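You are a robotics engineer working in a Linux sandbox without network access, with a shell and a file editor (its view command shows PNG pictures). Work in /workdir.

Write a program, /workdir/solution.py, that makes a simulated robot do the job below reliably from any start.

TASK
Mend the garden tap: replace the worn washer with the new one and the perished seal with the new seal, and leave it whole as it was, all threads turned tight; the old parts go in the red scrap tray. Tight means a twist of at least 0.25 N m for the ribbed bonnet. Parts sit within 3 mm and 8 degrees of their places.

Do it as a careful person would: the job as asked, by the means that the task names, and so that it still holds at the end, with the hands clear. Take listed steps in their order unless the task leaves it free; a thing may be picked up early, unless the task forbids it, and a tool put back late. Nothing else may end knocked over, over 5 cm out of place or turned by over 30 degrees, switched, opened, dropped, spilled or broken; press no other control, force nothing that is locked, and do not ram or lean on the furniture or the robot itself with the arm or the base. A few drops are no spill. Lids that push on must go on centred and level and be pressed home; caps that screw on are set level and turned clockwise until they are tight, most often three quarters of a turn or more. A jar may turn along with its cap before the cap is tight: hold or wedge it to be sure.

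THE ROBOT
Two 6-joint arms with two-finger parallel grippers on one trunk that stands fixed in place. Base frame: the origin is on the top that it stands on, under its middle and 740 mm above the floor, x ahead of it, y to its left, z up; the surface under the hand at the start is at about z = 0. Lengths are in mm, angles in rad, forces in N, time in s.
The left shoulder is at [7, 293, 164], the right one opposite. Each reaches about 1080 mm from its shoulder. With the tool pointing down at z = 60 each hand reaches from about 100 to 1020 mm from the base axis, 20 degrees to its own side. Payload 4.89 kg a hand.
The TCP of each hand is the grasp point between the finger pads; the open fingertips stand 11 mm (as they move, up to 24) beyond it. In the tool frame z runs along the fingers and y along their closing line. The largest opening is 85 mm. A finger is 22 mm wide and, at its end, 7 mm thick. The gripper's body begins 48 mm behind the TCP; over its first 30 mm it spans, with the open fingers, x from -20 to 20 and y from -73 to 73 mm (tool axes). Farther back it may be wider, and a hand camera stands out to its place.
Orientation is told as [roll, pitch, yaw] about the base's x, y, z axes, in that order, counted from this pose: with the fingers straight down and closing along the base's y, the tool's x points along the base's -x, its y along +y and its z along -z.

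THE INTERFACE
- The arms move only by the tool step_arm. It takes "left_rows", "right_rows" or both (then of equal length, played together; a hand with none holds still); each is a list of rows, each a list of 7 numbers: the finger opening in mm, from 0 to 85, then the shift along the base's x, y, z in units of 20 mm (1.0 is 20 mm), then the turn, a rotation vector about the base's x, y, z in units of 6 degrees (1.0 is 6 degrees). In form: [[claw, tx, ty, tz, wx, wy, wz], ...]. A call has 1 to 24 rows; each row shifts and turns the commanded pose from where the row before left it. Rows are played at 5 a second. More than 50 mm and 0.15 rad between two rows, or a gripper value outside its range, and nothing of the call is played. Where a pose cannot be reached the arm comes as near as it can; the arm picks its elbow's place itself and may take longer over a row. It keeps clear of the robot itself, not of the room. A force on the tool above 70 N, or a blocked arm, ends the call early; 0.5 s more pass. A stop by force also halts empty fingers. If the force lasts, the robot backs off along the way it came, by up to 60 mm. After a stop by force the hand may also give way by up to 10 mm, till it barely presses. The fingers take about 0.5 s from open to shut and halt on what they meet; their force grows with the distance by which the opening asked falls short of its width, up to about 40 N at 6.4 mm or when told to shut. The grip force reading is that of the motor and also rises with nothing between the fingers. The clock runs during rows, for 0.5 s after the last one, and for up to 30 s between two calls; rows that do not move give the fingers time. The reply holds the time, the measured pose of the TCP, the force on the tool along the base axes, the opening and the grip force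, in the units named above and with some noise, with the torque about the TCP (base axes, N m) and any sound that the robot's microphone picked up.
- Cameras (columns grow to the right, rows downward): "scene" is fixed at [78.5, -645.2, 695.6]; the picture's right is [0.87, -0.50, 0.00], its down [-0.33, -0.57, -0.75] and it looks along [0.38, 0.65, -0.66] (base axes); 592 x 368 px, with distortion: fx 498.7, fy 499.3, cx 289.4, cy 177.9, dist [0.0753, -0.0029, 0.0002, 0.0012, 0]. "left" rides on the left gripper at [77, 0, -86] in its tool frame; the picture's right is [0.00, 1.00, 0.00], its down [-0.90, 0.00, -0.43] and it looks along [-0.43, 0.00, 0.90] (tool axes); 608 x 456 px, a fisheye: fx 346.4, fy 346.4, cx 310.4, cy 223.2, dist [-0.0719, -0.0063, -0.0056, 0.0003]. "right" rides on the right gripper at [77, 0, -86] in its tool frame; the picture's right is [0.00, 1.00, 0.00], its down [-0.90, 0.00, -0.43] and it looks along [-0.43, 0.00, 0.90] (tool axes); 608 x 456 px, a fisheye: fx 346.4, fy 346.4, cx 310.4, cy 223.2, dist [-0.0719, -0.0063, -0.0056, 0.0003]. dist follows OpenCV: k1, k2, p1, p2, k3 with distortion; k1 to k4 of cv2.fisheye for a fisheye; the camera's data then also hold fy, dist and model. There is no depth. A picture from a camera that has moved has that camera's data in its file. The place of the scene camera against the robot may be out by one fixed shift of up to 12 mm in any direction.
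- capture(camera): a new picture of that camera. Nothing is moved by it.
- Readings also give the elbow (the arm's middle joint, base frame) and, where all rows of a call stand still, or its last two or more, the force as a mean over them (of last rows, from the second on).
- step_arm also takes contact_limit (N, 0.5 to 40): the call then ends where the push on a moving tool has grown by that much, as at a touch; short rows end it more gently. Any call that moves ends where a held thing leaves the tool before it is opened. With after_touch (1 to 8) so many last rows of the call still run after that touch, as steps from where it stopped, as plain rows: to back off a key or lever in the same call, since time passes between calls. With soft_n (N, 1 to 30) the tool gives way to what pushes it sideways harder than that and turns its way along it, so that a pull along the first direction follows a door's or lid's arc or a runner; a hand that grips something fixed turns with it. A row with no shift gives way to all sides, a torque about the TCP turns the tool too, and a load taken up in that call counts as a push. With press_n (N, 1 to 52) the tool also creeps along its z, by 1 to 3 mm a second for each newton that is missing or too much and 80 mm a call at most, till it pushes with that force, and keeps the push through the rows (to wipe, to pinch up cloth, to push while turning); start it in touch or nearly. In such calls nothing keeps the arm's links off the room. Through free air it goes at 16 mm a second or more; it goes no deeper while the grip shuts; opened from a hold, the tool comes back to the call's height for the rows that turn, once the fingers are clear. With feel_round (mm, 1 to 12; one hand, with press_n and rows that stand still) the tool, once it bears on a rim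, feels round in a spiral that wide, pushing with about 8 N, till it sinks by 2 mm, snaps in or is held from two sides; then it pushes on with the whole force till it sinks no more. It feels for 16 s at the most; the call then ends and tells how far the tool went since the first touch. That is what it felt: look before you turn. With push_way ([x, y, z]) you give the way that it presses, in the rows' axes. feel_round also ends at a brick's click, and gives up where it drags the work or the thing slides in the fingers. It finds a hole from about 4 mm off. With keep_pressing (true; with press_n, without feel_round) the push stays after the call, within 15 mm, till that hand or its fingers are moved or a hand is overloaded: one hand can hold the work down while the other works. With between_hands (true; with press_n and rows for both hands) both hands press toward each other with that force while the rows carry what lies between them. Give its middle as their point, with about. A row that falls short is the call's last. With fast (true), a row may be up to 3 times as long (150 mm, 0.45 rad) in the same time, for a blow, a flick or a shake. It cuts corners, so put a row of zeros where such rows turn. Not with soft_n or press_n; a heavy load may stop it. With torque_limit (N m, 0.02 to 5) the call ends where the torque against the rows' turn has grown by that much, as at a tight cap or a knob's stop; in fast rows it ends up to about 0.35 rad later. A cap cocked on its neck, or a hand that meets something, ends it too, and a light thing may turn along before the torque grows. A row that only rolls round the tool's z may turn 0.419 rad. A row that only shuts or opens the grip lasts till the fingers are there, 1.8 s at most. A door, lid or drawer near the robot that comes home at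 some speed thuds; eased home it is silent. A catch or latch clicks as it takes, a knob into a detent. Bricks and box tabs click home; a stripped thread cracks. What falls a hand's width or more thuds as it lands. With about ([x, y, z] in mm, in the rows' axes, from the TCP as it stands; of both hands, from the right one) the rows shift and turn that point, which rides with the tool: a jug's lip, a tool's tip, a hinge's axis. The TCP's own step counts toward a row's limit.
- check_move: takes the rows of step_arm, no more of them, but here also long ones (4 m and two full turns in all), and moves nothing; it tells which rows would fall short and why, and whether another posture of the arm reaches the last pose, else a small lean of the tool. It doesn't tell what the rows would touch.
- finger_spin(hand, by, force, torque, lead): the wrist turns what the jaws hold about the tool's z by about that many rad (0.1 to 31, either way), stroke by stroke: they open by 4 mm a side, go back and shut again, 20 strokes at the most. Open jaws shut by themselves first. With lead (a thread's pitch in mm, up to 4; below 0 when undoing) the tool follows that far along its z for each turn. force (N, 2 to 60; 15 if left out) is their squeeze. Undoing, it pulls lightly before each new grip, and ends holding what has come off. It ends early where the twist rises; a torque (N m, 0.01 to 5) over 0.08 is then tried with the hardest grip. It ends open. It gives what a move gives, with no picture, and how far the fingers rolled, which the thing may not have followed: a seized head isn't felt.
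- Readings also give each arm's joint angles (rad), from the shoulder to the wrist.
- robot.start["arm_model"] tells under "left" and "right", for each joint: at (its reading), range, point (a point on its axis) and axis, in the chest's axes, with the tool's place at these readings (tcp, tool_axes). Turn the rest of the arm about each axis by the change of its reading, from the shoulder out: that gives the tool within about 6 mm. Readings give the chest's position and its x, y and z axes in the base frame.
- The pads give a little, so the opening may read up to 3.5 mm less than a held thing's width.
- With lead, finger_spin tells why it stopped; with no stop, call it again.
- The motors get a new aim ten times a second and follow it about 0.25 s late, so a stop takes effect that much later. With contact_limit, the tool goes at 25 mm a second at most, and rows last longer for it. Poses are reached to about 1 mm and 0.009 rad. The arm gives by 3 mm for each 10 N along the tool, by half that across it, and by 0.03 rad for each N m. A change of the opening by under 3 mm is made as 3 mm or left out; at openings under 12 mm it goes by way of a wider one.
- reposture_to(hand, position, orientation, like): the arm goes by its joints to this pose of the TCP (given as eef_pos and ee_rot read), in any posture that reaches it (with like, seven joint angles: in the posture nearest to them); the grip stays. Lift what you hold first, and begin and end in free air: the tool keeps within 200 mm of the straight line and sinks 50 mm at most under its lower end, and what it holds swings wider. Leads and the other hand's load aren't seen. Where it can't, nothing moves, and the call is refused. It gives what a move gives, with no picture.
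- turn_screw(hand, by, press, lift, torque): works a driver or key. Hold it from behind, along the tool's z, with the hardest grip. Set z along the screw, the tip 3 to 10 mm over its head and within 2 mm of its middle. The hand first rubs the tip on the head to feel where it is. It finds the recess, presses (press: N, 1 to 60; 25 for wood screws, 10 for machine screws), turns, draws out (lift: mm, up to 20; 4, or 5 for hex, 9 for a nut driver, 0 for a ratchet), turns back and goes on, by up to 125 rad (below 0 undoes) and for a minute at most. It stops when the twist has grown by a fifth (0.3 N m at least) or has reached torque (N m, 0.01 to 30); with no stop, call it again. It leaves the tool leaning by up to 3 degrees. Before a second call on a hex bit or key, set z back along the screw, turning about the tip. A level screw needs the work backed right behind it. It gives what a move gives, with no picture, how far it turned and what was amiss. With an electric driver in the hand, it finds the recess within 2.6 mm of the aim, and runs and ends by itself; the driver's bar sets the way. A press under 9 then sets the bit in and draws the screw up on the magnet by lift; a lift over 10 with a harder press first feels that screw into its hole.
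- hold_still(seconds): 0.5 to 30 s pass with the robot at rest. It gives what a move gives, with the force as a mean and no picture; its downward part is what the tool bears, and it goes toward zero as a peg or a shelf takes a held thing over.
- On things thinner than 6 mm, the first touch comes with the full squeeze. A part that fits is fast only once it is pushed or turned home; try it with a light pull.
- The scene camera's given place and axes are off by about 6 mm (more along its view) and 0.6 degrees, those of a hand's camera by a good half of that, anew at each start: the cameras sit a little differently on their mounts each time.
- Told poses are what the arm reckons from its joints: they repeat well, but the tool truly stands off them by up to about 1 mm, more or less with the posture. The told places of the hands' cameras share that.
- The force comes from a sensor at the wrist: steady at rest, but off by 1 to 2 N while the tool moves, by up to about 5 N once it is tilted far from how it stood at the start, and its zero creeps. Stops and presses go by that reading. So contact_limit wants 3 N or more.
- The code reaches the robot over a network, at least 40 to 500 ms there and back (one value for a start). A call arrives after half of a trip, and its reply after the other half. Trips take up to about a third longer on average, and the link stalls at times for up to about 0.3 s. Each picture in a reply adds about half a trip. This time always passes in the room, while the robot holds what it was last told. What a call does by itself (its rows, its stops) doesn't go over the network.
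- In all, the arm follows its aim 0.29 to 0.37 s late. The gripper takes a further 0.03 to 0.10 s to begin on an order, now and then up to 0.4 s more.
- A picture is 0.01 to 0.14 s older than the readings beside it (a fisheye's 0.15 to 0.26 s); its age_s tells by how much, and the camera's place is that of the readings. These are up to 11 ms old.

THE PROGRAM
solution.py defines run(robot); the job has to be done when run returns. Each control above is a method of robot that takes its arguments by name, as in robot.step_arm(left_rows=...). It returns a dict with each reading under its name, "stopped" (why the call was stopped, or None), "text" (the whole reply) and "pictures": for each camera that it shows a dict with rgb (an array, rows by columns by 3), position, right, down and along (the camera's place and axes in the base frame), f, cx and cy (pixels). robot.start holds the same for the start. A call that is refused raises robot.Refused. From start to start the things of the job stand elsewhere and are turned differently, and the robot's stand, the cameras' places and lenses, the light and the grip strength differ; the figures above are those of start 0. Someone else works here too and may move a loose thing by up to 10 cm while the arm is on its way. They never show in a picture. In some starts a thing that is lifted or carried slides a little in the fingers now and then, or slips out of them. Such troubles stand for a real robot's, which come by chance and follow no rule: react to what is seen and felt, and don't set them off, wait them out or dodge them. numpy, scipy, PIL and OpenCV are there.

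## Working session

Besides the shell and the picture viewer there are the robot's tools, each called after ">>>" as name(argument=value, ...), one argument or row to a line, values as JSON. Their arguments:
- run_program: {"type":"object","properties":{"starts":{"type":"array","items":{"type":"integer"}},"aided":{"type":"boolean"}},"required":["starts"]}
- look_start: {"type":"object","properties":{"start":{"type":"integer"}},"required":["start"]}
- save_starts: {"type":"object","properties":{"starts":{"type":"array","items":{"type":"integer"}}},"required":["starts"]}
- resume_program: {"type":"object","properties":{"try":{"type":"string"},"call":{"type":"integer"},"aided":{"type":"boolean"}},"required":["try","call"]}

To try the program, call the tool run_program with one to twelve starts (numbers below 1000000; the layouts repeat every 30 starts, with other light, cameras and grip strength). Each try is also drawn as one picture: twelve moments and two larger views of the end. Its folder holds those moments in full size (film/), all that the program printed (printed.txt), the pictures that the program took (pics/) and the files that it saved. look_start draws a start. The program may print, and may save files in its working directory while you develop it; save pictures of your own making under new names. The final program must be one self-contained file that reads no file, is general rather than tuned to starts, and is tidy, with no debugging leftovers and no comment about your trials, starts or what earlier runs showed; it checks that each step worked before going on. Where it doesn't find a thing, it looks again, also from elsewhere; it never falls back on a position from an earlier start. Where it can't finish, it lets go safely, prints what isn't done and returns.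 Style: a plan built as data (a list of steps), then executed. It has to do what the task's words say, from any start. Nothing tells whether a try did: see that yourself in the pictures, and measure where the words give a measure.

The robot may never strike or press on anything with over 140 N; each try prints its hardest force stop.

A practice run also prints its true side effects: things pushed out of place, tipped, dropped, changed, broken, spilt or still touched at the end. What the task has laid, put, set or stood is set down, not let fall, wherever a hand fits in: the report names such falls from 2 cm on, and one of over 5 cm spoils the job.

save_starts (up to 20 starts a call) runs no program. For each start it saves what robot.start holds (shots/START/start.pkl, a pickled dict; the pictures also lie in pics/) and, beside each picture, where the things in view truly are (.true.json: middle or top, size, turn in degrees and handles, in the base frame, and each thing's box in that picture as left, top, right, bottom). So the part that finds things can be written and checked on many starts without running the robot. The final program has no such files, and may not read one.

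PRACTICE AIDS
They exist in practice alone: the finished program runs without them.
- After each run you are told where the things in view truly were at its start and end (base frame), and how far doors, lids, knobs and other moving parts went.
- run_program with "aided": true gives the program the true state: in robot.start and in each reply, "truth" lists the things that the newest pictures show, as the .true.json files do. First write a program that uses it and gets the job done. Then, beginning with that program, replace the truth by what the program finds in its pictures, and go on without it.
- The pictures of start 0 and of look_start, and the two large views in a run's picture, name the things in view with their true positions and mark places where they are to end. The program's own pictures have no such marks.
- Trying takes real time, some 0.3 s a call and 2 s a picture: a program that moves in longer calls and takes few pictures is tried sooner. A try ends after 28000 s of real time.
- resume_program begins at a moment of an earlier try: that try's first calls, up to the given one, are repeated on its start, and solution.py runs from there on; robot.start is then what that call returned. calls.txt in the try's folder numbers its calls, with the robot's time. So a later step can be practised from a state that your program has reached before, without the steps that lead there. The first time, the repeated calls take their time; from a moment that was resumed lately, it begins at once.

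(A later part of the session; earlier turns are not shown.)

View /workdir/runs/099_start583/film.png

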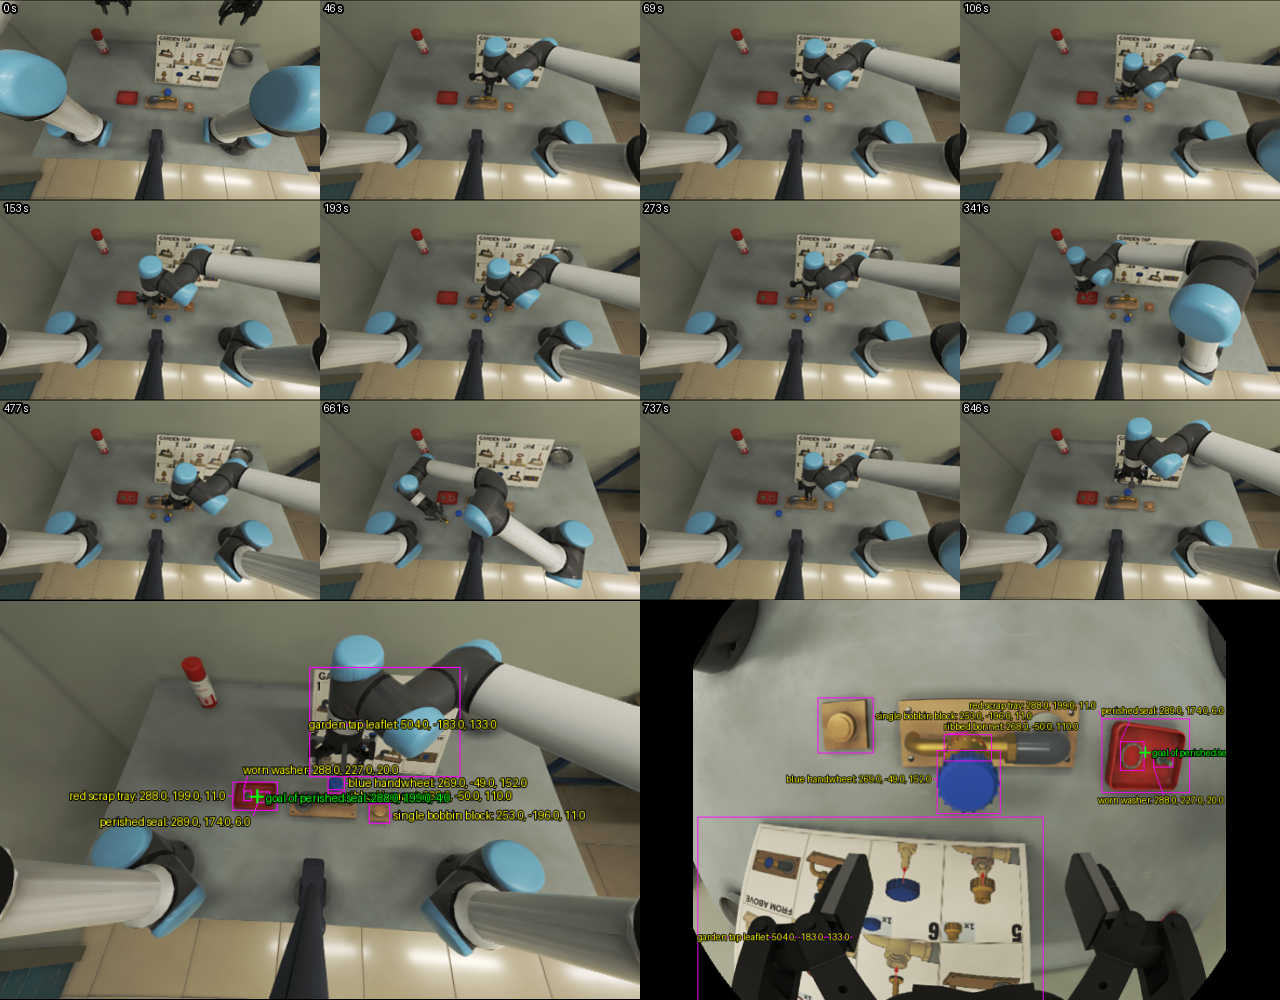

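View /workdir/runs/099_start582/film.png

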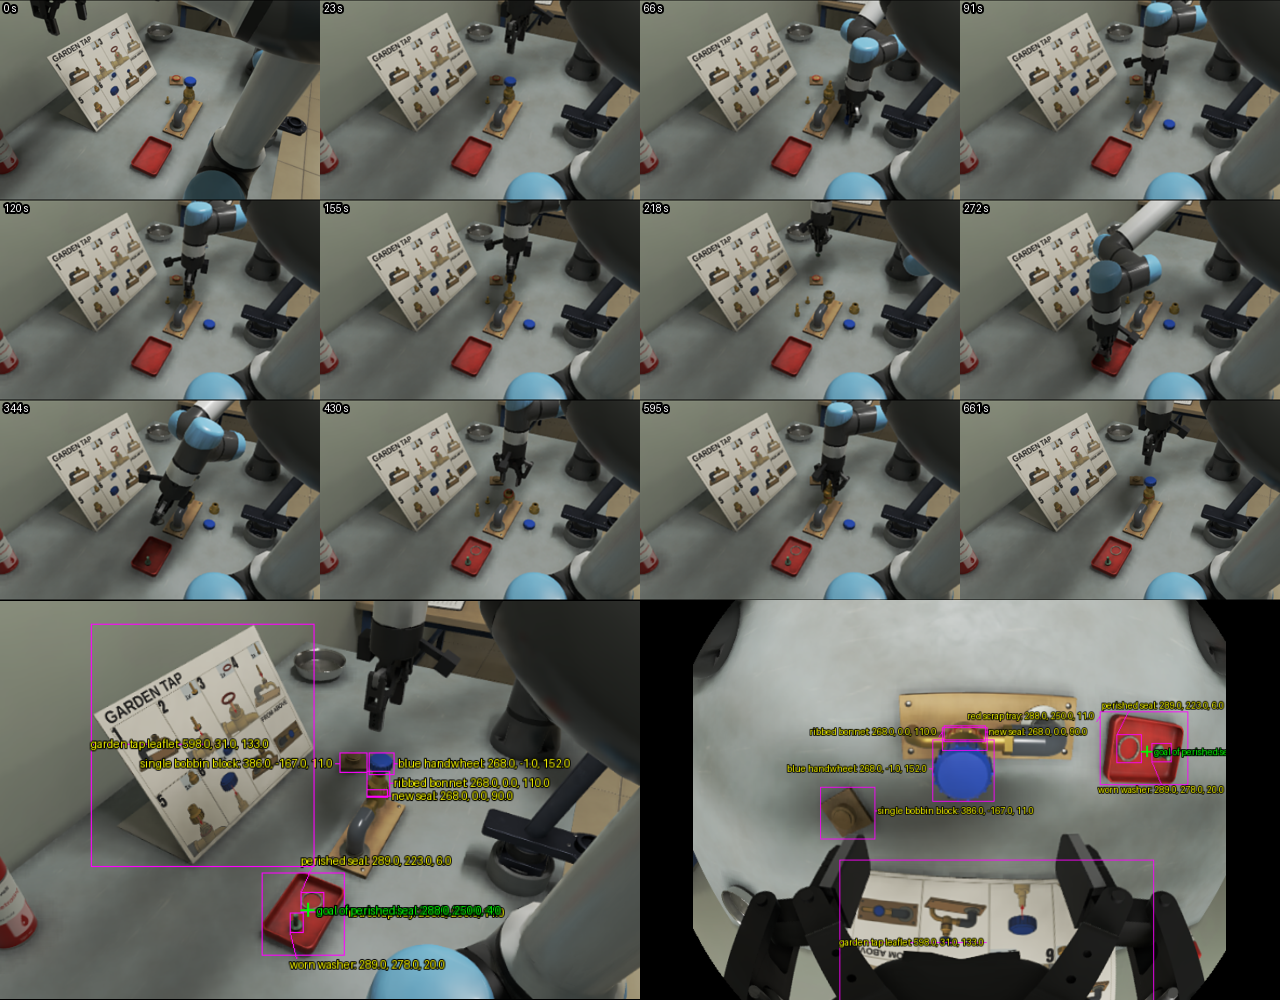

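```bash
cd /workdir && cat src/e_repair.py; cat mk.sh; ls dev; ls runs/099_start582
```

```text
# ------------------------------------------------------------------------------------- repair

class Repair(Handling):
    """The steps of the job. Each looks at how things stand first, so it can be run again."""

    def stow_left_arm(self):
        """Raises the left hand high and swings the arm inwards, which takes its shoulder away from the tray."""
        left = Hand(self.robot, "left")
        left.move(at_height(left.aim, max(left.aim[2], 480.0)))
        left.move(pose((500, 300, 600), 0.0))
        left.move(pose((300, -10, 950), -0.85, tipped(-unit(-0.85), 1.9)))
        if left.point[2] < 600:
            raise Trouble("the left arm is still in the way")

    def standing(self, views, shape, z):
        """Where the views agree that a shape stands at height z, clear of the tall things; or None."""
        fits = [fit for view in views for fit in candidates(view, shape, z)]
        return agreed([fit for fit in fits if sample(self.room, fit.foot)[0] > 0], 6)

    def survey(self):
        """Finds the tap, learns how the camera sits by looking at it from all sides, and finds the rest."""
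        wheel, washer, seal = (self.parts[name] for name in ("handwheel", "new washer", "new seal"))
        views, foot = [], None
        for view in self.views_from(VANTAGES + MORE_VANTAGES):
            views.append(view)
            if len(views) >= len(VANTAGES):
                foot = agreed([fit for seen in views for fit in candidates(seen, WHEEL, wheel.seat)], 16)
                if foot is not None:
                    break
        if foot is None:
            raise Trouble("the tap is not to be seen")
        for height, yaw in [(300, 0.0), (205, 0.0), (205, -1.57), (205, 1.57), (205, 3.14), (300, 3.14)]:
            self.go(pose(at(foot, height), yaw))
            views.append(self.look())
        for blurs in [(7.0, 3.0, 1.2), (1.2,)]:
            fits = [Fit([view], WHEEL, foot, blurs=blurs) for view in views]
            fits = [fit for fit in fits if fit.merit > 0.85 and fit.seen > 0.85]
            if len(fits) < 5:
                raise Trouble("the handwheel does not show clearly")
            self.mount, self.tap = calibrate(fits, self.mount)
            foot = at(self.tap, wheel.seat)
            for view in views:
                view.remount(self.mount)
        for part in filter(self.on_tap, self.parts.values()):
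            part.foot = at(self.tap, part.seat)
        self.heading = board_heading(views, at(self.tap, BOARD_TOP), BOARD_ENDS, BOARD_HALF_WIDTH)
        self.home = wrap(self.heading - np.pi / 2, np.pi)
        self.across = self.home - np.pi / 2
        self.chart(views)
        more = self.views_from(MORE_VANTAGES)
        while views[-1] is not None:
            trays = list(filter(None, map(tray_in, views)))
            feet = [self.standing(views, washer.shape, 0.0), self.standing(views, seal.shape, BOBBIN_SEAT)]
            if trays and all(foot is not None for foot in feet):
                (self.tray, self.tray_way), (washer.foot, seal.foot), self.bobbin = trays[-1], feet, feet[1]
                return
            views.append(next(more, None))
        raise Trouble("the tray, the new washer or the new seal is not to be seen")

    # -- stripping the tap

    def take_off(self, name):
        """Pulls a part straight up off the tap and stands it on the bench."""
        part = self.parts[name]
        if part.place == "lost" and not self.on_tap(part):
            self.search(part)
        if part.place != "bench":
            self.fetch(part)
            self.put_aside()

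    def stroke(self):
        """The two ends of the longest turn that the wrist can make on the bonnet."""
        bonnet = self.parts["bonnet"]
        middle, point = self.mid_yaw(self.tap), at(self.tap, bonnet.seat + bonnet.grip)
        for low, high in [(-2.65, 2.55), (0.0, 2.55), (-2.65, -1.3), (1.0, 2.55)]:
            ends = [pose(point, middle + angle) for angle in np.linspace(low, high, 12)]
            if self.hand.reaches(*self.route(ends[0]), *ends[1:]):
                return middle + low, middle + high
        raise Trouble("the wrist has no room to turn the bonnet")

    def unscrew_bonnet(self):
        """Turns the bonnet stroke by stroke, with a light pull, until it comes up freely."""
        bonnet, hand = self.parts["bonnet"], self.hand
        if bonnet.place != "tap":
            self.take_off("bonnet")
            return
        low, high = self.stroke()
        if not self.grasp_in_tap(bonnet, low):
            raise Trouble("the bonnet could not be gripped")
        start = hand.aim[2]
        for turned in np.arange(high - low, 50.0, high - low):
            idle = hand.force[2]
            hand.lift(1.5)
            hand.roll(high - low, LEAD * (high - low), rest=2)
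            if turned > 15 and hand.force[2] > idle - 3.5:
                hand.lift(4.0, rest=2)
                if hand.force[2] > idle - 6.0:
                    break
            hand.grip(bonnet.opening - 6, rows=1)
            hand.move(pose(at(self.tap, start + LEAD * min(turned, 30.0)), hand.aim[3]))
            hand.roll(low - hand.aim[3])
            hand.grip(0.0, rows=1)
            bonnet.twist += high - low
        self.draw_out()
        self.put_aside()

    def scrap_worn_washer(self):
        washer = self.parts["worn washer"]
        if washer.place == "lost" and not self.on_tap(washer):
            self.search(washer)
        if washer.place != "tray":
            self.fetch(washer)
            self.put_in_tray(30.0)
        if washer.place != "tray":
            raise Trouble("the worn washer is not in the tray")

    # -- seals: they can only be held by their wall, so one side must first stand proud of the post they are on

    def sides(self):
        """Three yaws for looking at the neck; one that has the red tray behind it comes last."""
        yaws = [self.home, self.across, self.home + np.pi / 2]
        return sorted(yaws, key=lambda yaw: apart(self.tap + 60 * unit(yaw), self.tray) < 75)

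    def on_neck(self, seal):
        """Looks whether the seal is round the neck, and notes how."""
        views = []
        self.rise()
        self.hand.opening = 46.0
        for yaw in sorted(self.sides()[:2], key=lambda yaw: abs(yaw - self.hand.aim[3])):
            self.go(pose(at(self.tap, 165.0), yaw))
            views.append(self.look())
        guesses = [(seal.foot, seal.axis), (at(self.tap, SEAL_SEAT), UP), (at(self.tap, NECK_RIM + 2), UP)]
        guesses += [(at(self.tap, 97.0), tipped(unit(angle), 0.4)) for angle in np.arange(4) * np.pi / 2]
        fits, neck = [], NECK.pieces(self.tap, UP, None)
        for foot, axis in guesses:
            fits.append(Fit(views, seal.shape, foot, axis, ANY_WAY, LEVEL, neck, blurs=(5.0, 2.5, 1.5)))
            if fits[-1].merit > 0.95:
                break
        fit = max(fits, key=lambda fit: fit.merit)
        seal.foot, seal.axis, seal.place = fit.foot, fit.axis, "tap"
        if fit.merit < 0.7 or apart(fit.foot, self.tap) >= 9:
            self.lose(seal, self.tap)
        return seal.place == "tap"

    def yaw_along(self, axis):
        """The yaw nearest to `across` whose fingers close at right angles to the way an axis leans."""
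        yaw = self.across + wrap(bearing(axis) - self.across, np.pi) * (tilt_of(axis) > 0.1)
        return yaw + np.pi * (yaw < self.mid_yaw(self.tap) - 2.7)

    def level_seal(self, seal):
        """Takes a slanting seal from outside, levels it round the neck and lets it down on its seat."""
        def holding(centre, slant, clearance=16.0):
            axis = leaning(lean_of(seal.axis) * (slant - upright)).apply(UP)
            return pose(centre + clearance * axis, self.yaw_along(seal.axis), axis)

        hand = self.hand
        for upright in (0.0, 0.5, 1.0):
            if hand.reaches(holding(seal.foot, 1.0, 55.0), holding(seal.foot - 3 * UP, 1.0)):
                break
        self.go(holding(seal.foot, 1.0, 55.0))
        self.align(holding(seal.foot, 1.0))
        hand.grip(33.0, rows=3)
        poses = [holding(at(self.tap + (seal.foot - self.tap) * slant ** 2, seal.foot[2] + 3 - 2 * slant), slant)
                 for slant in np.linspace(1, 0, 7)]
        hand.play(poses + poses[-1:])
        hand.touches(at_height(hand.aim, 109.5), limit=5.0)
        hand.grip(44.0)
        hand.lift(40.0, step=15.0)

    def press_seal(self, yaw):
        """Presses a seal on to its seat with the fingertips; gives the TCP's height there."""
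        self.hand.opening = 31.0
        self.align(pose(at(self.tap, 130.0), yaw))
        self.descend(at_height(self.hand.aim, 110.0), limit=8.0, slow=20.0)
        return self.hand.point[2]

    def raise_old_seal(self):
        """Lifts the seal from outside with the fingertips and leaves it aslant on the neck's rim."""
        seal, hand, over = self.parts["old seal"], self.hand, pose(at(self.tap, 0.0), self.across)
        level = np.clip(self.press_seal(self.across) - 114.9, -1.0, 1.0)
        hand.opening = 46.0
        hand.move(at_height(over, 120.0), rest=1)
        self.align(at_height(over, 109.8 + level))
        hand.grip(33.0, rows=3)
        centre, low, hang = at(self.tap, 100.5 + level), unit(self.heading), 19.8
        hand.move(at_height(hand.aim, centre[2] + hang), step=3.0)
        centre = at(hand.aim, centre[2])
        slants = [(OFF_NECK * share ** 2, tipped(low, 0.44 * share)) for share in np.linspace(0, 1, 7)[1:]]
        hand.play([pose(centre + aside * low + hang * axis, self.across, axis) for aside, axis in slants])
        hand.lift(-1.5, rest=1)
        hand.grip(44.0)
        hand.lift(30.0)
        seal.foot, seal.axis, seal.place = at(self.tap + 2.5 * low, seal.loose), tipped(low, 0.5), "lost"

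    def pinch_old_seal(self):
        """Leans the hand, feels for the rim with a corner of a fingertip and nips the seal's raised side over it."""
        seal, hand, low, side = self.parts["old seal"], self.hand, unit(self.heading), unit(self.home)
        axis, edge = tipped(side, 0.44), tipped(side, 0.44 + np.pi / 2)
        corner = at(self.tap - NIP * low + 2.2 * side, NECK_RIM)
        goal = pose(corner - 11 * edge + fingertip(44.0) * axis, self.home, axis)
        self.align(shifted(goal, 14 * UP))
        if not self.descend(shifted(goal, -5 * UP), slow=10.0):
            return
        hand.move(shifted(hand.aim, (fingertip(5.0) - fingertip(44.0)) * axis + 0.4 * UP), rest=1)
        if self.grasp(seal):
            self.held_foot, self.held_axis = hand.turn.inv().apply([at(self.tap + 3 * low, NECK_RIM) - hand.point, UP])
            hand.move(shifted(hand.aim, 6 * UP + low), step=3.0)
            hand.move(shifted(hand.aim, 20 * UP + low), step=7.0)
            self.check_hold()

    def scrap_old_seal(self):
        seal = self.parts["old seal"]
        for _ in range(8):
            if seal.place == "lost" and not (self.on_tap(seal) and self.on_neck(seal)):
                self.locate(seal)
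            if seal.place == "tray":
                return
            if seal.place == "bench":
                self.take_by_wall(seal)
            else:
                if seal.foot[2] > SEAL_SEAT + 4.5:
                    self.level_seal(seal)
                self.raise_old_seal()
                self.pinch_old_seal()
            if self.held:
                self.put_in_tray(-24.0)
        raise Trouble("the old seal is not in the tray")

    def find_new_seal(self):
        """Notes how the new seal lies; gives the direction of the bobbin's plate if it is still on that, or None."""
        seal = self.parts["new seal"]
        views = self.locate(seal)
        if not self.on_bobbin(seal):
            return None
        self.bobbin = at(seal.foot, BOBBIN_SEAT)
        return board_heading(views, at(seal.foot, BOBBIN_PLATE), (-30, 30), 30)

    def raise_new_seal(self):
        """Leaves the new seal aslant on its bobbin; the worn washer stands in it meanwhile, so it cannot fly off."""
        seal, washer, hand = self.parts["new seal"], self.parts["worn washer"], self.hand
        if washer.place != "bench" or apart(washer.foot, self.bobbin) > 6:
            self.fetch(washer)
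        flats = self.find_new_seal()
        if flats is None:
            self.recover()
            return
        if self.held:
            self.set_down(self.over(at(self.bobbin, BOBBIN_TOP)), "bench")
        lean, hand.opening = self.lean_at(self.bobbin), 46.0
        goal = self.choose([(5 * abs(yaw) + 4000 * sideways(lean, yaw), pose(self.bobbin + 17 * lean, yaw, lean))
                            for yaw in self.yaws(self.bobbin, flats, FLAT)], seal)
        hand.opening = seal.opening
        highs = [unit(goal[3] + turn + skew) for turn in (0, np.pi) for skew in (-FLAT / 2, FLAT / 2)]
        walls = [(3 * abs(yaw) - 5000 * lean @ high, pose(self.bobbin + 11 * high + 25 * lean, yaw, lean))
                 for high in highs for yaw in self.yaws(self.bobbin, bearing(high) + np.pi / 2, np.pi)]
        wall = self.choose(walls, seal)
        high, hand.opening = unit(bearing(wall[:3] - 25 * lean - self.bobbin)), 46.0
        self.align(shifted(goal, 45 * UP))
        if self.descend(goal, limit=4.0, slow=2.0):
            raise Trouble("the fingers do not get down beside the new seal")
        hand.grip(33.0, rows=3)
        hand.lift(4.5, step=2.0)
        hand.move(shifted(hand.aim, -4 * high), step=2.0, rest=1)
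        hand.grip(44.0)
        hand.lift(45.0, step=15.0)

    def take_new_seal(self):
        seal = self.parts["new seal"]
        for _ in range(6):
            flats = self.find_new_seal()
            if flats is not None and tilt_of(seal.axis) < 0.07:
                self.raise_new_seal()
                self.scrap_worn_washer()
            elif self.take_by_wall(seal, flats or 0.0):
                return
        raise Trouble("the new seal could not be picked up")

    def hooking(self, yaw, height):
        """The pose that holds a seal over the neck, its far side low, and the direction of that side."""
        far = unit(yaw + np.pi / 2) * np.sign(self.held_foot[1])
        return self.carrying(at(self.tap + 2.5 * far, height), yaw, tipped(far, 0.35)), far

    def gauge_held_seal(self):
        """Notes how the seal sits in the fingers, turning until it shows clearly."""
        best, hand = 0.75, self.hand
        for yaw in self.sides():
            self.go(self.hooking(yaw, 130.0)[0])
            shifts = hand.turn.apply(LEVEL)
            fit = Fit([self.look()], self.held.shape, *self.in_hand(), shifts, LEVEL, blurs=(6.0, 3.0, 1.5))
            if fit.merit > best:
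                best = fit.merit
                self.held_foot, self.held_axis = hand.turn.inv().apply([fit.foot - hand.point, fit.axis])
            if best > 0.9:
                break

    def shakes_off(self, twist):
        """Lets go of a seal on the neck, twisting the fingers; if it stays wedged on one, it is held again."""
        seal, hand = self.held, self.hand
        if twist:
            hand.grip(13.0)
            hand.play([shifted(hand.aim, 0 * UP, twist * share) for share in (0.5, 1, 1, 0, -1, -1, 0)])
        self.release("tap", opening=13.0)
        hand.grip(0.0)
        if hand.width > 2.5:
            self.held, seal.place = seal, "hand"
        return self.held is None

    def hang_new_seal(self):
        """Hooks the seal's far side over the neck and lets go of it, so that it slants away from the arm's base."""
        seal, hand = self.parts["new seal"], self.hand
        if self.on_tap(seal) and self.on_neck(seal):
            return
        self.take_new_seal()
        self.gauge_held_seal()
        inwards = self.hooking(self.home, 112.0)[1] @ (self.tap - self.base) < 0
        goal, far = self.hooking(self.home + np.pi * inwards, 112.0)
        for twist in (0.0, 0.25, 0.35, 0.35):
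            self.align(goal)
            self.descend(shifted(goal, -16 * UP), slow=16.0)
            hand.move(shifted(hand.aim, -far), rest=1)
            if self.shakes_off(twist):
                break
        seal.foot, seal.axis = at(self.tap + far, seal.loose), tipped(far, 0.45)
        if self.held or not self.on_neck(seal):
            raise Trouble("the new seal is not on the neck")

    def seat_new_seal(self):
        """Lays the seal flat; the new washer's stem keeps it from flying off meanwhile."""
        seal, slack = self.parts["new seal"], 1.0
        for _ in range(8):
            if not self.on_neck(seal):
                self.take_off("new washer")
                self.hang_new_seal()
                self.drop_in("new washer")
            elif seal.foot[2] > SEAL_SEAT + 4.5:
                self.level_seal(seal)
            elif seal.foot[2] > SEAL_SEAT + 1.6 * slack or tilt_of(seal.axis) > 0.08 * slack:
                self.press_seal(self.home + wrap(bearing(seal.axis) + np.pi / 2 - self.home, np.pi))
                slack = min(slack + 0.3, 1.6)
            else:
                self.drop_in("new washer")
                return
        raise Trouble("the new seal does not lie flat on its seat")

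    # -- closing the tap

    def offer(self, yaw, rest, slack):
        """Lowers the held part into the tap until it rests with its foot at about this height."""
        entry = max(self.tap_top() + 6, rest + 20)
        for shift in [np.zeros(3)] + [1.3 * unit(angle) for angle in yaw + np.array([0, 2, 1, 3]) * np.pi / 2]:
            self.align(self.carrying(at(self.tap + shift, entry), yaw))
            met = self.descend(self.carrying(at(self.tap + shift, rest - 7), yaw), limit=4.0)
            height = self.in_hand()[0][2]
            if met and height < rest + slack:
                return
            entry = height + 5
        trouble = Trouble(f"the {self.held.name} does not go into its place")
        if height < self.tap_top() - 8:
            self.release("lost")
        raise trouble

    def as_it_was(self):
        """The yaw that turns the held part as it sat in the tap."""
        middle = self.mid_yaw(self.tap)
        return np.clip(middle + wrap(-self.held.twist - middle), middle - 2.9, middle + 2.9)

    def drop_in(self, name):
        part = self.parts[name]
        if part.place != "tap":
            self.fetch(part)
            self.offer(self.home if name == "new washer" else self.as_it_was(), part.seat, 2.5)
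            self.release("tap")

    def screw_on_bonnet(self):
        """Runs the bonnet down its thread stroke by stroke, then tightens it in small steps."""
        bonnet, hand = self.parts["bonnet"], self.hand
        low, high = self.stroke()
        seated = bonnet.seat + bonnet.grip
        if bonnet.place != "tap":
            self.fetch(bonnet)
            self.offer(np.clip(self.as_it_was(), min(low + 2, high), high), bonnet.loose, 3.0)
            hand.lift(-1.0)
        elif not self.grasp_in_tap(bonnet, high):
            raise Trouble("the bonnet could not be gripped")
        for _ in range(int(45 / (high - low)) + 1):
            swing = 0.39 if hand.aim[2] > seated + 1.8 else 0.22
            if not hand.roll(low - hand.aim[3], LEAD * (low - hand.aim[3]), swing, rest=1, torque_limit=0.12):
                break
            hand.grip(bonnet.opening - 6, rows=1)
            hand.roll(high - low)
            hand.grip(0.0, rows=1)
        height = hand.point[2]
        hand.grip(bonnet.opening - 6, rows=1)
        hand.move(pose(at(self.tap, seated), hand.aim[3]))
        hand.roll(max(low + 1.5 - hand.aim[3], 0.01))
        hand.grip(0.0)
        twists = []
        while len(twists) < 25 and sum(twist > TIGHT for twist in twists) < 2:
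            hand.roll(-0.05)
            twists.append(hand.torque[2])
        self.release("tap")
        if max(twists) < TIGHT or height > seated + 2.5:
            raise Trouble("the bonnet is not down and tight")

    def push_home(self, force, lowest):
        """Pushes down in small steps, up to a force or a height; tells whether something snapped in."""
        hand = self.hand
        while "snap" not in hand.text and hand.force[2] < force and hand.aim[2] > lowest:
            hand.lift(-2.5, rest=1)
        snapped = "snap" in hand.text
        hand.move(at_height(hand.aim, hand.point[2]))
        return snapped

    def press_on_handwheel(self):
        """Pushes the handwheel on as it is held, and harder with the fingertips if that is not enough."""
        wheel = self.parts["handwheel"]
        if wheel.place != "tap":
            self.fetch(wheel)
            self.offer(self.as_it_was(), wheel.loose, 13.0)
            snapped = self.push_home(28.0, wheel.seat + wheel.grip - 14)
            self.release("tap")
            if snapped:
                return
        self.hand.opening = 10.0
        top = pose(at(self.tap, wheel.seat + WHEEL.height + fingertip(10.0)), self.across)
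        self.align(shifted(top, 18 * UP))
        self.descend(shifted(top, -4 * UP), limit=5.0)
        if not self.push_home(52.0, top[2] - 24):
            raise Trouble("the handwheel did not snap on")

    def stand_clear(self):
        self.rise()
        self.hand.opening = 85.0
        self.go(pose(at(self.tap, 260.0), self.home))

    def recover(self):
        """After a step went wrong: lifts the hand clear and stands anything held on the bench."""
        self.rise()
        if self.held:
            self.put_aside()

    def let_go(self):
        """The last resort: lowers anything still held until it touches, and opens the jaws there."""
        if self.held:
            self.descend(shifted(self.hand.aim, -(self.in_hand()[0][2] + 9) * UP))
            self.release("lost")
        self.rise()


# --------------------------------------------------------------------------------------- plan

TRIES = 6
PLAN = [
    ("move the left arm out of the way", Repair.stow_left_arm),
    ("find the tap, the tray and the new parts", Repair.survey),
    ("pull off the handwheel", Repair.take_off, "handwheel"),
    ("unscrew the bonnet", Repair.unscrew_bonnet),
    ("lift out the spindle", Repair.take_off, "spindle"),
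    ("take out the worn washer and ease the new seal up on its bobbin", Repair.raise_new_seal),
    ("put the worn washer in the scrap tray", Repair.scrap_worn_washer),
    ("put the perished seal in the scrap tray", Repair.scrap_old_seal),
    ("hang the new seal on the neck", Repair.hang_new_seal),
    ("put in the new washer", Repair.drop_in, "new washer"),
    ("lay the new seal on its seat", Repair.seat_new_seal),
    ("put the spindle back", Repair.drop_in, "spindle"),
    ("screw the bonnet on tight", Repair.screw_on_bonnet),
    ("press the handwheel on", Repair.press_on_handwheel),
    ("take the hand clear", Repair.stand_clear),
]


def attempt(action, *arguments):
    """Runs an action; gives what went wrong, or None."""
    try:
        action(*arguments)
    except Exception as trouble:
        return str(trouble) or type(trouble).__name__
    return None


def run(robot):
    repair = Repair(robot)
    for index, (title, action, *arguments) in enumerate(PLAN):
        for _ in range(TRIES):
            trouble = attempt(action, repair, *arguments)
            if trouble is None:
                break
            print(f"{title}: {trouble}")
            if attempt(repair.recover):
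                attempt(repair.let_go)
        else:
            print("Not done:", "; ".join(step[0] for step in PLAN[index:]))
            return
    print("The tap is mended.")
#!/bin/bash
# mk.sh [dev files...]: development build; mk.sh final: the clean program
cd /workdir/src
if [ "$1" = final ]; then cat [a-f]_*.py > ../solution.py; else cat [a-f]_*.py "$@" wrap.py > ../solution.py; fi
python -m py_compile ../solution.py && python -m pyflakes ../solution.py 2>/dev/null | head
base.py
crop.py
e1.py
e10.py
e11.py
e12.py
e13.py
e14.py
e15.py
e16.py
e2.py
e3.py
e4.py
e5.py
e6.py
e7.py
e8.py
e9.py
ed.py
f.sh
l2.sh
lay.py
lg.sh
m1.py
m10.py
m11.py
m12.py
m13.py
m14.py
m15.py
m2.py
m3.py
m4.py
m5.py
m6.py
m7.py
m8.py
m9.py
mont.py
mount0.npy
mounts.pkl
n1.py
n2.py
n3.py
n4.py
n5.py
n6.py
n7.py
pm.py
t1.py
t2.py
t3.py
t4.py
t5.py
t6.py
t7.py
t8.py
t9.py
vl.py
w1.py
w10.py
w11.py
w12.py
w13.py
w14.py
w15.py
w16.py
w17.py
w18.py
w19.py
w2.py
w20.py
w21.py
w22.py
w23.py
w3.py
w4.py
w5.py
w6.py
w7.py
w8.py
w9.py
calls.txt
film
film.png
pics
printed.txt
solution.py
```

```bash
cd /workdir && for s in 582 584 572; do echo == $s; tail -75 runs/099_start$s/calls.txt | cut -c1-110; done
```

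```text
== 582
243 492.3 s capture
244 493.3 s check_move
245 495.8 s step_arm
246 496.2 s capture
247 498.0 s step_arm
248 501.4 s step_arm
249 503.2 s step_arm
250 507.9 s step_arm
251 509.4 s step_arm
252 510.9 s step_arm
253 514.4 s step_arm
254 516.0 s step_arm
255 517.9 s step_arm
256 518.5 s check_move
257 519.0 s check_move
258 522.2 s step_arm
259 522.7 s capture
260 524.4 s step_arm
261 527.9 s step_arm
262 529.6 s step_arm
263 535.4 s step_arm
264 536.9 s step_arm
265 541.1 s step_arm
266 542.4 s step_arm
267 545.8 s step_arm
268 547.2 s step_arm
269 551.2 s step_arm
270 553.5 s step_arm
271 558.7 s step_arm
272 560.1 s step_arm
273 564.0 s step_arm
274 566.0 s step_arm
275 570.2 s step_arm
276 571.7 s step_arm
277 575.5 s step_arm
278 577.7 s step_arm
279 583.5 s step_arm
280 585.4 s step_arm
281 589.2 s step_arm
282 590.7 s step_arm
283 594.8 s step_arm
284 596.7 s step_arm
285 600.7 s step_arm
286 602.8 s step_arm
287 605.2 s step_arm
288 606.8 s step_arm
289 608.1 s step_arm
290 609.3 s step_arm
291 611.0 s step_arm
292 612.3 s step_arm
293 613.5 s step_arm
294 615.2 s step_arm
295 617.2 s step_arm
296 617.7 s check_move
297 622.0 s step_arm
298 622.5 s capture
299 624.5 s step_arm
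300 625.9 s step_arm
301 627.4 s step_arm
302 630.5 s step_arm
303 632.2 s step_arm
304 637.6 s step_arm
305 639.1 s step_arm
306 640.6 s step_arm
307 643.4 s step_arm
308 644.9 s step_arm
309 646.3 s step_arm
310 647.8 s step_arm
311 649.3 s step_arm
312 650.8 s step_arm
313 652.1 s step_arm
314 653.8 s step_arm
315 655.8 s step_arm
316 657.0 s step_arm
317 660.6 s step_arm
== 584
283 459.5 s capture
284 462.0 s step_arm
285 462.1 s capture
286 463.0 s check_move
287 467.0 s step_arm
288 467.1 s capture
289 468.4 s step_arm
290 469.6 s step_arm
291 470.8 s step_arm
292 473.7 s step_arm
293 475.0 s step_arm
294 479.4 s step_arm
295 480.5 s step_arm
296 481.7 s step_arm
297 484.7 s step_arm
298 486.1 s step_arm
299 487.6 s step_arm
300 487.8 s check_move
301 487.9 s check_move
302 490.9 s step_arm
303 491.0 s capture
304 492.3 s step_arm
305 495.4 s step_arm
306 497.4 s step_arm
307 502.9 s step_arm
308 504.1 s step_arm
309 507.9 s step_arm
310 508.9 s step_arm
311 512.6 s step_arm
312 514.2 s step_arm
313 517.8 s step_arm
314 519.5 s step_arm
315 524.0 s step_arm
316 525.2 s step_arm
317 528.8 s step_arm
318 529.9 s step_arm
319 534.5 s step_arm
320 535.7 s step_arm
321 539.2 s step_arm
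322 540.4 s step_arm
323 545.3 s step_arm
324 546.4 s step_arm
325 550.0 s step_arm
326 551.7 s step_arm
327 558.5 s step_arm
328 559.4 s step_arm
329 561.0 s step_arm
330 564.5 s step_arm
331 566.2 s step_arm
332 568.8 s step_arm
333 570.0 s step_arm
334 570.9 s step_arm
335 571.8 s step_arm
336 573.2 s step_arm
337 574.1 s step_arm
338 575.1 s step_arm
339 576.0 s step_arm
340 577.4 s step_arm
341 579.1 s step_arm
342 579.3 s check_move
343 582.4 s step_arm
344 582.6 s capture
345 584.1 s step_arm
346 586.8 s step_arm
347 588.7 s step_arm
348 593.9 s step_arm
349 595.0 s step_arm
350 597.5 s step_arm
351 598.7 s step_arm
352 599.8 s step_arm
353 600.7 s step_arm
354 602.1 s step_arm
355 603.6 s step_arm
356 604.6 s step_arm
357 607.9 s step_arm
== 572
258 422.2 s capture
259 423.1 s check_move
260 425.3 s step_arm
261 425.4 s capture
262 426.7 s step_arm
263 429.7 s step_arm
264 431.3 s step_arm
265 435.7 s step_arm
266 436.8 s step_arm
267 439.9 s step_arm
268 441.5 s step_arm
269 443.1 s step_arm
270 443.2 s check_move
271 443.3 s check_move
272 446.3 s step_arm
273 446.4 s capture
274 447.7 s step_arm
275 449.1 s step_arm
276 450.3 s step_arm
277 453.4 s step_arm
278 454.8 s step_arm
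279 460.4 s step_arm
280 462.2 s step_arm
281 463.4 s step_arm
282 464.5 s step_arm
283 468.7 s step_arm
284 469.7 s step_arm
285 474.0 s step_arm
286 475.2 s step_arm
287 478.8 s step_arm
288 480.6 s step_arm
289 485.2 s step_arm
290 486.4 s step_arm
291 490.0 s step_arm
292 491.8 s step_arm
293 496.0 s step_arm
294 497.6 s step_arm
295 501.3 s step_arm
296 503.1 s step_arm
297 508.1 s step_arm
298 509.3 s step_arm
299 512.9 s step_arm
300 514.7 s step_arm
301 522.7 s step_arm
302 523.7 s step_arm
303 525.3 s step_arm
304 528.9 s step_arm
305 530.7 s step_arm
306 531.9 s step_arm
307 533.0 s step_arm
308 534.0 s step_arm
309 535.0 s step_arm
310 537.0 s step_arm
311 538.0 s step_arm
312 539.0 s step_arm
313 540.4 s step_arm
314 542.2 s step_arm
315 542.3 s check_move
316 547.8 s step_arm
317 549.2 s step_arm
318 549.3 s capture
319 550.8 s step_arm
320 553.6 s step_arm
321 555.0 s step_arm
322 559.5 s step_arm
323 562.2 s step_arm
324 563.4 s step_arm
325 564.6 s step_arm
326 565.7 s step_arm
327 566.9 s step_arm
328 567.9 s step_arm
329 569.3 s step_arm
330 570.9 s step_arm
331 571.8 s step_arm
332 575.2 s step_arm
```

```bash
cd /workdir && cat src/a_hand.py; cat src/wrap.py; ls src
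```

```text
"""Mends the garden tap with the right arm and its camera.

Lengths are in mm, angles in rad, forces in N. The tap is stripped from the top down, the old
washer and seal go to the scrap tray, the new ones go in, and the tap is closed again.
"""
from dataclasses import dataclass, replace
from itertools import chain, product

import cv2
import numpy as np
from scipy import ndimage
from scipy.optimize import least_squares
from scipy.spatial.transform import Rotation

AHEAD, LEFT, UP = np.eye(3)
LEVEL, ANY_WAY = (AHEAD, LEFT), (AHEAD, LEFT, UP)


class Trouble(Exception):
    """A step did not work."""


# ------------------------------------------------------------------------------------ geometry

def unit(angle):
    return np.array([np.cos(angle), np.sin(angle), 0.0])


def bearing(vector):
    return np.arctan2(vector[1], vector[0])


def at(point, z):
    return np.array([point[0], point[1], z], float)


def apart(first, second):
    """The distance between two points as seen from above."""
    return np.hypot(first[0] - second[0], first[1] - second[1])


def wrap(angle, period=2 * np.pi):
    return (angle + period / 2) % period - period / 2


def leaning(lean):
    """The rotation about a level axis that a two-number lean stands for."""
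    return Rotation.from_rotvec([lean[0], lean[1], 0.0])


def lean_of(axis):
    """The lean that takes the upright to this axis."""
    side = np.cross(UP, axis)[:2]
    size = np.linalg.norm(side)
    return side * np.arctan2(size, axis[2]) / size if size > 1e-9 else np.array([np.pi * (axis[2] < 0), 0.0])


def tilt_of(axis):
    return np.linalg.norm(lean_of(axis))


def tipped(towards, angle):
    """The upright, tipped by an angle towards a level direction."""
    return UP * np.cos(angle) + towards * np.sin(angle)


def pose(point, yaw, axis=UP):
    """A hand pose: x, y, z, the roll about the fingers, and the lean of the wrist over them."""
    return np.array([*point, yaw, *lean_of(axis)], float)


def turn_of(where):
    return leaning(where[4:]) * Rotation.from_rotvec(UP * where[3])


def pose_from(point, turn, near_yaw):
    axis = turn.apply(UP)
    yaw = (leaning(lean_of(axis)).inv() * turn).as_rotvec()[2]
    return pose(point, near_yaw + wrap(yaw - near_yaw), axis)


def shifted(where, shift, roll=0.0):
    return where + np.array([*shift, roll, 0.0, 0.0])


def at_height(where, z):
    return shifted(where, UP * (z - where[2]))


def line(start, goal, step=45.0, swing=0.14):
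    """Poses from start to goal, at most step mm and swing rad apart."""
    span = goal - start
    turn = max(100 * (turn_of(where + span / 100) * turn_of(where).inv()).magnitude()
               for where in (start, start + span / 2, goal))
    count = int(np.ceil(max(np.linalg.norm(span[:3]) / step, turn / swing, 1) - 1e-6))
    return [start + span * k / count for k in range(1, count + 1)]


def block(origin, way, ends, half_width, heights):
    """Points on the edges of a box that runs along a level direction."""
    return np.array([at(origin + along * unit(way) + across * unit(way + np.pi / 2), z) for z in heights
                     for along in np.linspace(*ends, 7) for across in np.linspace(-half_width, half_width, 3)])


def within(points, middle, way, reach):
    """Whether all the points are inside a level rectangle, given by its middle, direction and half sides."""
    return np.all(np.abs((points - middle) @ np.transpose([unit(way), unit(way + np.pi / 2)])) < reach)


def fingertip(opening):
    """How far the fingertips stand beyond the TCP."""
    return np.interp(opening, [8, 20, 38, 45, 60, 85], [24.6, 24.1, 22.8, 21.7, 19.0, 11.0])


# ---------------------------------------------------------------------------------------- arm

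class Hand:
    """One arm: keeps its commanded pose (aim) and turns poses into rows."""

    def __init__(self, robot, side):
        self.robot, self.side = robot, side
        self.aim = np.zeros(6)
        self.read(robot.start, trust=1.0)
        self.opening = min(85.0, self.width)

    def read(self, reply, trust):
        """Takes in a reply; trust is how far the aim is drawn to the measured pose."""
        self.stopped, self.text = reply["stopped"], reply["text"]
        self.width = reply[f"{self.side}_width"]
        self.force = np.array(reply[f"{self.side}_wrist_force"])
        self.torque = np.array(reply[f"{self.side}_torque"])
        self.point = np.array(reply[f"{self.side}_eef_pos"])
        self.turn = Rotation.from_euler("xyz", reply[f"{self.side}_ee_rot"])
        self.pose = pose_from(self.point, self.turn, self.aim[3])
        self.aim = self.aim + trust * (self.pose - self.aim)

    def rows(self, poses):
        rows, last = [], self.aim
        for where in poses:
            turn = (turn_of(where) * turn_of(last).inv()).as_rotvec() / np.radians(6)
            rows.append([float(v) for v in (self.opening, *(where[:3] - last[:3]) / 20, *turn)])
            last = where
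        return {f"{self.side}_rows": rows}

    def play(self, poses, free=False, **options):
        """Runs a row for each pose and tells whether it got to the last; free: it ends touching nothing."""
        heard = ""
        for first in range(0, len(poses), 24):
            part, yaw = poses[first:first + 24], self.aim[3]
            reply = self.robot.step_arm(**self.rows(part), **options)
            short = bool(reply["stopped"]) or "out of reach" in reply["text"]
            self.aim = np.array(part[-1], float)
            if short:
                self.aim[3] = (yaw + self.aim[3]) / 2
            self.read(reply, trust=1.0 if short else 0.5 if free else 0.0)
            self.text = heard = heard + self.text
            if short:
                return False
        return True

    def move(self, goal, step=45.0, swing=0.14, rest=0, **options):
        return self.play(line(self.aim, goal, step, swing) + [goal] * rest, **options)

    def lift(self, height, step=45.0, **options):
        return self.move(shifted(self.aim, UP * height), step, **options)

    def roll(self, angle, rise=0.0, swing=0.39, **options):
        return self.move(shifted(self.aim, UP * rise, angle), swing=swing, **options)

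    def touches(self, goal, step=2.0, limit=3.0):
        """Moves gently towards a pose and tells whether it met something."""
        self.move(goal, step, contact_limit=limit)
        return bool(self.stopped)

    def grip(self, opening, rows=2):
        self.opening = opening
        self.play([self.aim] * rows)

    def reaches(self, *waypoints):
        poses = [self.aim]
        for goal in waypoints:
            poses += line(poses[-1], goal, step=400.0, swing=1.0)
        return "fall short" not in self.robot.check_move(**self.rows(poses[1:]))["text"]

    def fingers(self):
        """The corners of both fingers, which hide what lies behind them."""
        inner, tip = self.width / 2, fingertip(self.width)
        corners = np.array(list(product((-11.5, 11.5), (inner - 0.5, inner + 9), (-tip - 0.5, 30))))
        return [self.point + self.turn.apply(corners * [1, side, 1]) for side in (1, -1)]

    def picture(self):
        return self.robot.capture(camera=self.side)["pictures"][self.side]


# ---------------------------------------------------------------- development wrapper
import pickle, traceback, builtins, functools
np.set_printoptions(suppress=True, precision=2, linewidth=220)
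_LOG = open('log.txt', 'a', buffering=1)
def P(*a): builtins.print(*a, file=_LOG)
class Proxy:
    def __init__(s, r):
        s.r = r; s.start = r.start; s.Refused = r.Refused; s.n = 0; s.calls = 0; s.truth = None; s.last = r.start
    def __getattr__(s, name):
        def call(**k):
            s.calls += 1
            if s.calls > globals().get('MAXCALLS', 1000): raise SystemExit
            d = getattr(s.r, name)(**k)
            if name == 'check_move':
                P(f'  #{s.calls} check', d['text'][:150].replace('\n', ' ')); return d
            if name == 'capture':
                s.n += 1; p = d['pictures'][k['camera']]; p['id'] = s.n
                rec = {'pic': p, 'mount': None, 'truth': d.get('truth'), 'pos': s.last['right_eef_pos'], 'rot': s.last['right_ee_rot'], 'width': s.last['right_width']}
                pickle.dump(rec, open(f'p{s.n:03d}.pkl', 'wb')); s.truth = d.get('truth')
                T = [(t['name'].split()[-1][:7] if 'seal' not in t['name'] and 'washer' not in t['name'] else t['name'][:3] + t['name'].split()[-1][:4], [int(v) for v in t['centre']], t['tilt']) for t in (d.get('truth') or []) if 'centre' in t and not any(w in t['name'] for w in ('leaflet', 'oil', 'dish'))]
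                P(f'  #{s.calls} PIC {s.n}', ' '.join(f'{a}{b}{"/" + str(c) if c else ""}'.replace(' ', '') for a, b, c in T)); return d
            s.last = d
            side = 'left' if 'left_rows' in k else 'right'
            ex = [l[:110] for l in d['text'].split('\n') if l and not l.startswith(('left_', 'right_', 'time', 'chest', 'head')) and 'allow a turn' not in l and 'so far' not in l]
            o = {a: b for a, b in k.items() if not a.endswith('_rows')}
            P(f'  #{s.calls} {name[:4]}{len(k.get(side + "_rows", []))} t{d["time"]:.0f}', d[side + '_eef_pos'], d[side + '_ee_rot'], 'F', d[side + '_wrist_force'], 'Tz', d[side + '_torque'][2], 'w', d[side + '_width'], o or '', ex or '')
            return d
        return call
def _short(v):
    if isinstance(v, (str, int, bool, type(None))): return v
    if isinstance(v, (float, np.floating)): return round(float(v), 2)
    if isinstance(v, np.ndarray): return np.round(v, 2).tolist() if v.size < 10 else 'arr'
    if isinstance(v, (tuple, list)): return [_short(x) for x in v[:8]]
    if hasattr(v, 'name'): return v.name
    if hasattr(v, 'score'): return ('FIT', _short(v.foot), _short(v.axis), _short(np.degrees(v.tilt)), _short(v.score), _short(v.alone), _short(v.seen))
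    return type(v).__name__
_STEPS = [s[1].__name__ for s in globals().get('PLAN', [])]
def _save(job, name):
    st = {k: v for k, v in vars(job).items() if k not in ('robot', 'hand')}
    st['parts'] = {n: {k: v for k, v in vars(p).items() if k != 'shape'} for n, p in job.parts.items()}
    st['held'] = job.held.name if job.held else None
    st['aim'] = job.hand.aim; st['opening'] = job.hand.opening
    for k in ('free', 'room'): st[k] = None if st[k] is None else np.float16(st[k])
    pickle.dump(st, open(f'state{job.robot.calls:03d}.pkl', 'wb')); P('STATE after', name, 'call', job.robot.calls)
def _restore(job, path):
    st = pickle.load(open(path, 'rb'))
    for n, d in st.pop('parts').items():
        vars(job.parts[n]).update({k: d[k] for k in ('foot', 'axis', 'twist', 'place')})
        if d['place'] == 'tap' and n != 'new seal': job.parts[n].foot = at(st['tap'], job.parts[n].seat)
    job.hand.aim = st.pop('aim'); job.hand.opening = st.pop('opening'); h = st.pop('held'); job.held = job.parts[h] if h else None
    for k in ('free', 'room'): st[k] = np.float64(st[k])
    if st['room'].min() >= 0: st['room'] = st['room'] - CELL * ndimage.distance_transform_edt(st['room'] == 0)
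    st.setdefault('balked', []); vars(job).update(st)
def _trace(cls, names):
    for n in names:
        f = getattr(cls, n)
        def g(self, *a, _f=f, _n=n, **k):
            P('>', _n, _short(a) if _n != 'choose' else '', {x: _short(y) for x, y in k.items()} or '')
            try: r = _f(self, *a, **k)
            except Exception as e:
                P('<!', _n, repr(e), '' if isinstance(e, Trouble) else traceback.format_exc()); raise
            if r is not None: P('<', _n, _short(r))
            if _n == 'survey': P('SURVEY', self.mount[:3], np.degrees(self.mount[3:]), self.tap, self.heading, self.tray, self.bobbin, self.parts['new washer'].foot)
            if _n in ('sight', 'study', 'on_neck'): P('   AT', a[0].name, a[0].place, a[0].foot + a[0].axis * a[0].shape.height / 2, 'tilt', round(np.degrees(tilt_of(a[0].axis))), 'way', round(np.degrees(bearing(a[0].axis))), getattr(Fit, 'last', ''))
            if _n == 'gauge_held_seal': P('   HELD', self.in_hand(), Fit.last)
            if _n in _STEPS: _save(self, _n)
            return r
        setattr(cls, n, g)
if 'Bench' in globals():
    for c in (Bench, Handling, Repair):
        if c: _trace(c, [n for n, f in vars(c).items() if callable(f) and not n.startswith('_') and n not in globals().get('QUIET', ('look','rise','mid_yaw','lean_at','obstacles','yaws','tap_top','cruise','route','go','align','descend','on_bench','floor_at','in_hand','carrying','check_hold','astride','views_from','as_it_was','chart','on_tap','backdrops','clutter','crowding','on_bench','strays','aslant','views_round','yaw_along','free_spots','gaps','ways_down','costs','cramp','straddles','ways_round','ways_to_nip','balks','hooking','lose','on_bobbin','standing','sides','feel_down'))])
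    PLAN = [(t, getattr(Repair, a.__name__), *r) for t, a, *r in PLAN]
_fi = Fit.__init__
def _fi2(self, *a, **k):
    _fi(self, *a, **k); Fit.last = f'[sc {self.score:.2f} al {self.alone:.2f} seen {self.seen:.2f} ov {self.overlap:.2f}]'
Fit.__init__ = _fi2
_run = globals().get('dev_run') or run
def run(robot):
    try: _run(Proxy(robot))
    except SystemExit: builtins.print('CUT: too many calls')
    except Exception:
        P(traceback.format_exc()); builtins.print(traceback.format_exc()[-600:])
a_hand.py
b_view.py
c_parts.py
d1.py
d_bench.py
e_repair.py
wrap.py
x0.py
x1.py
x10.py
x11.py
x12.py
x2.py
x3.py
x4.py
x5.py
x6.py
x7.py
x8.py
x9.py
```

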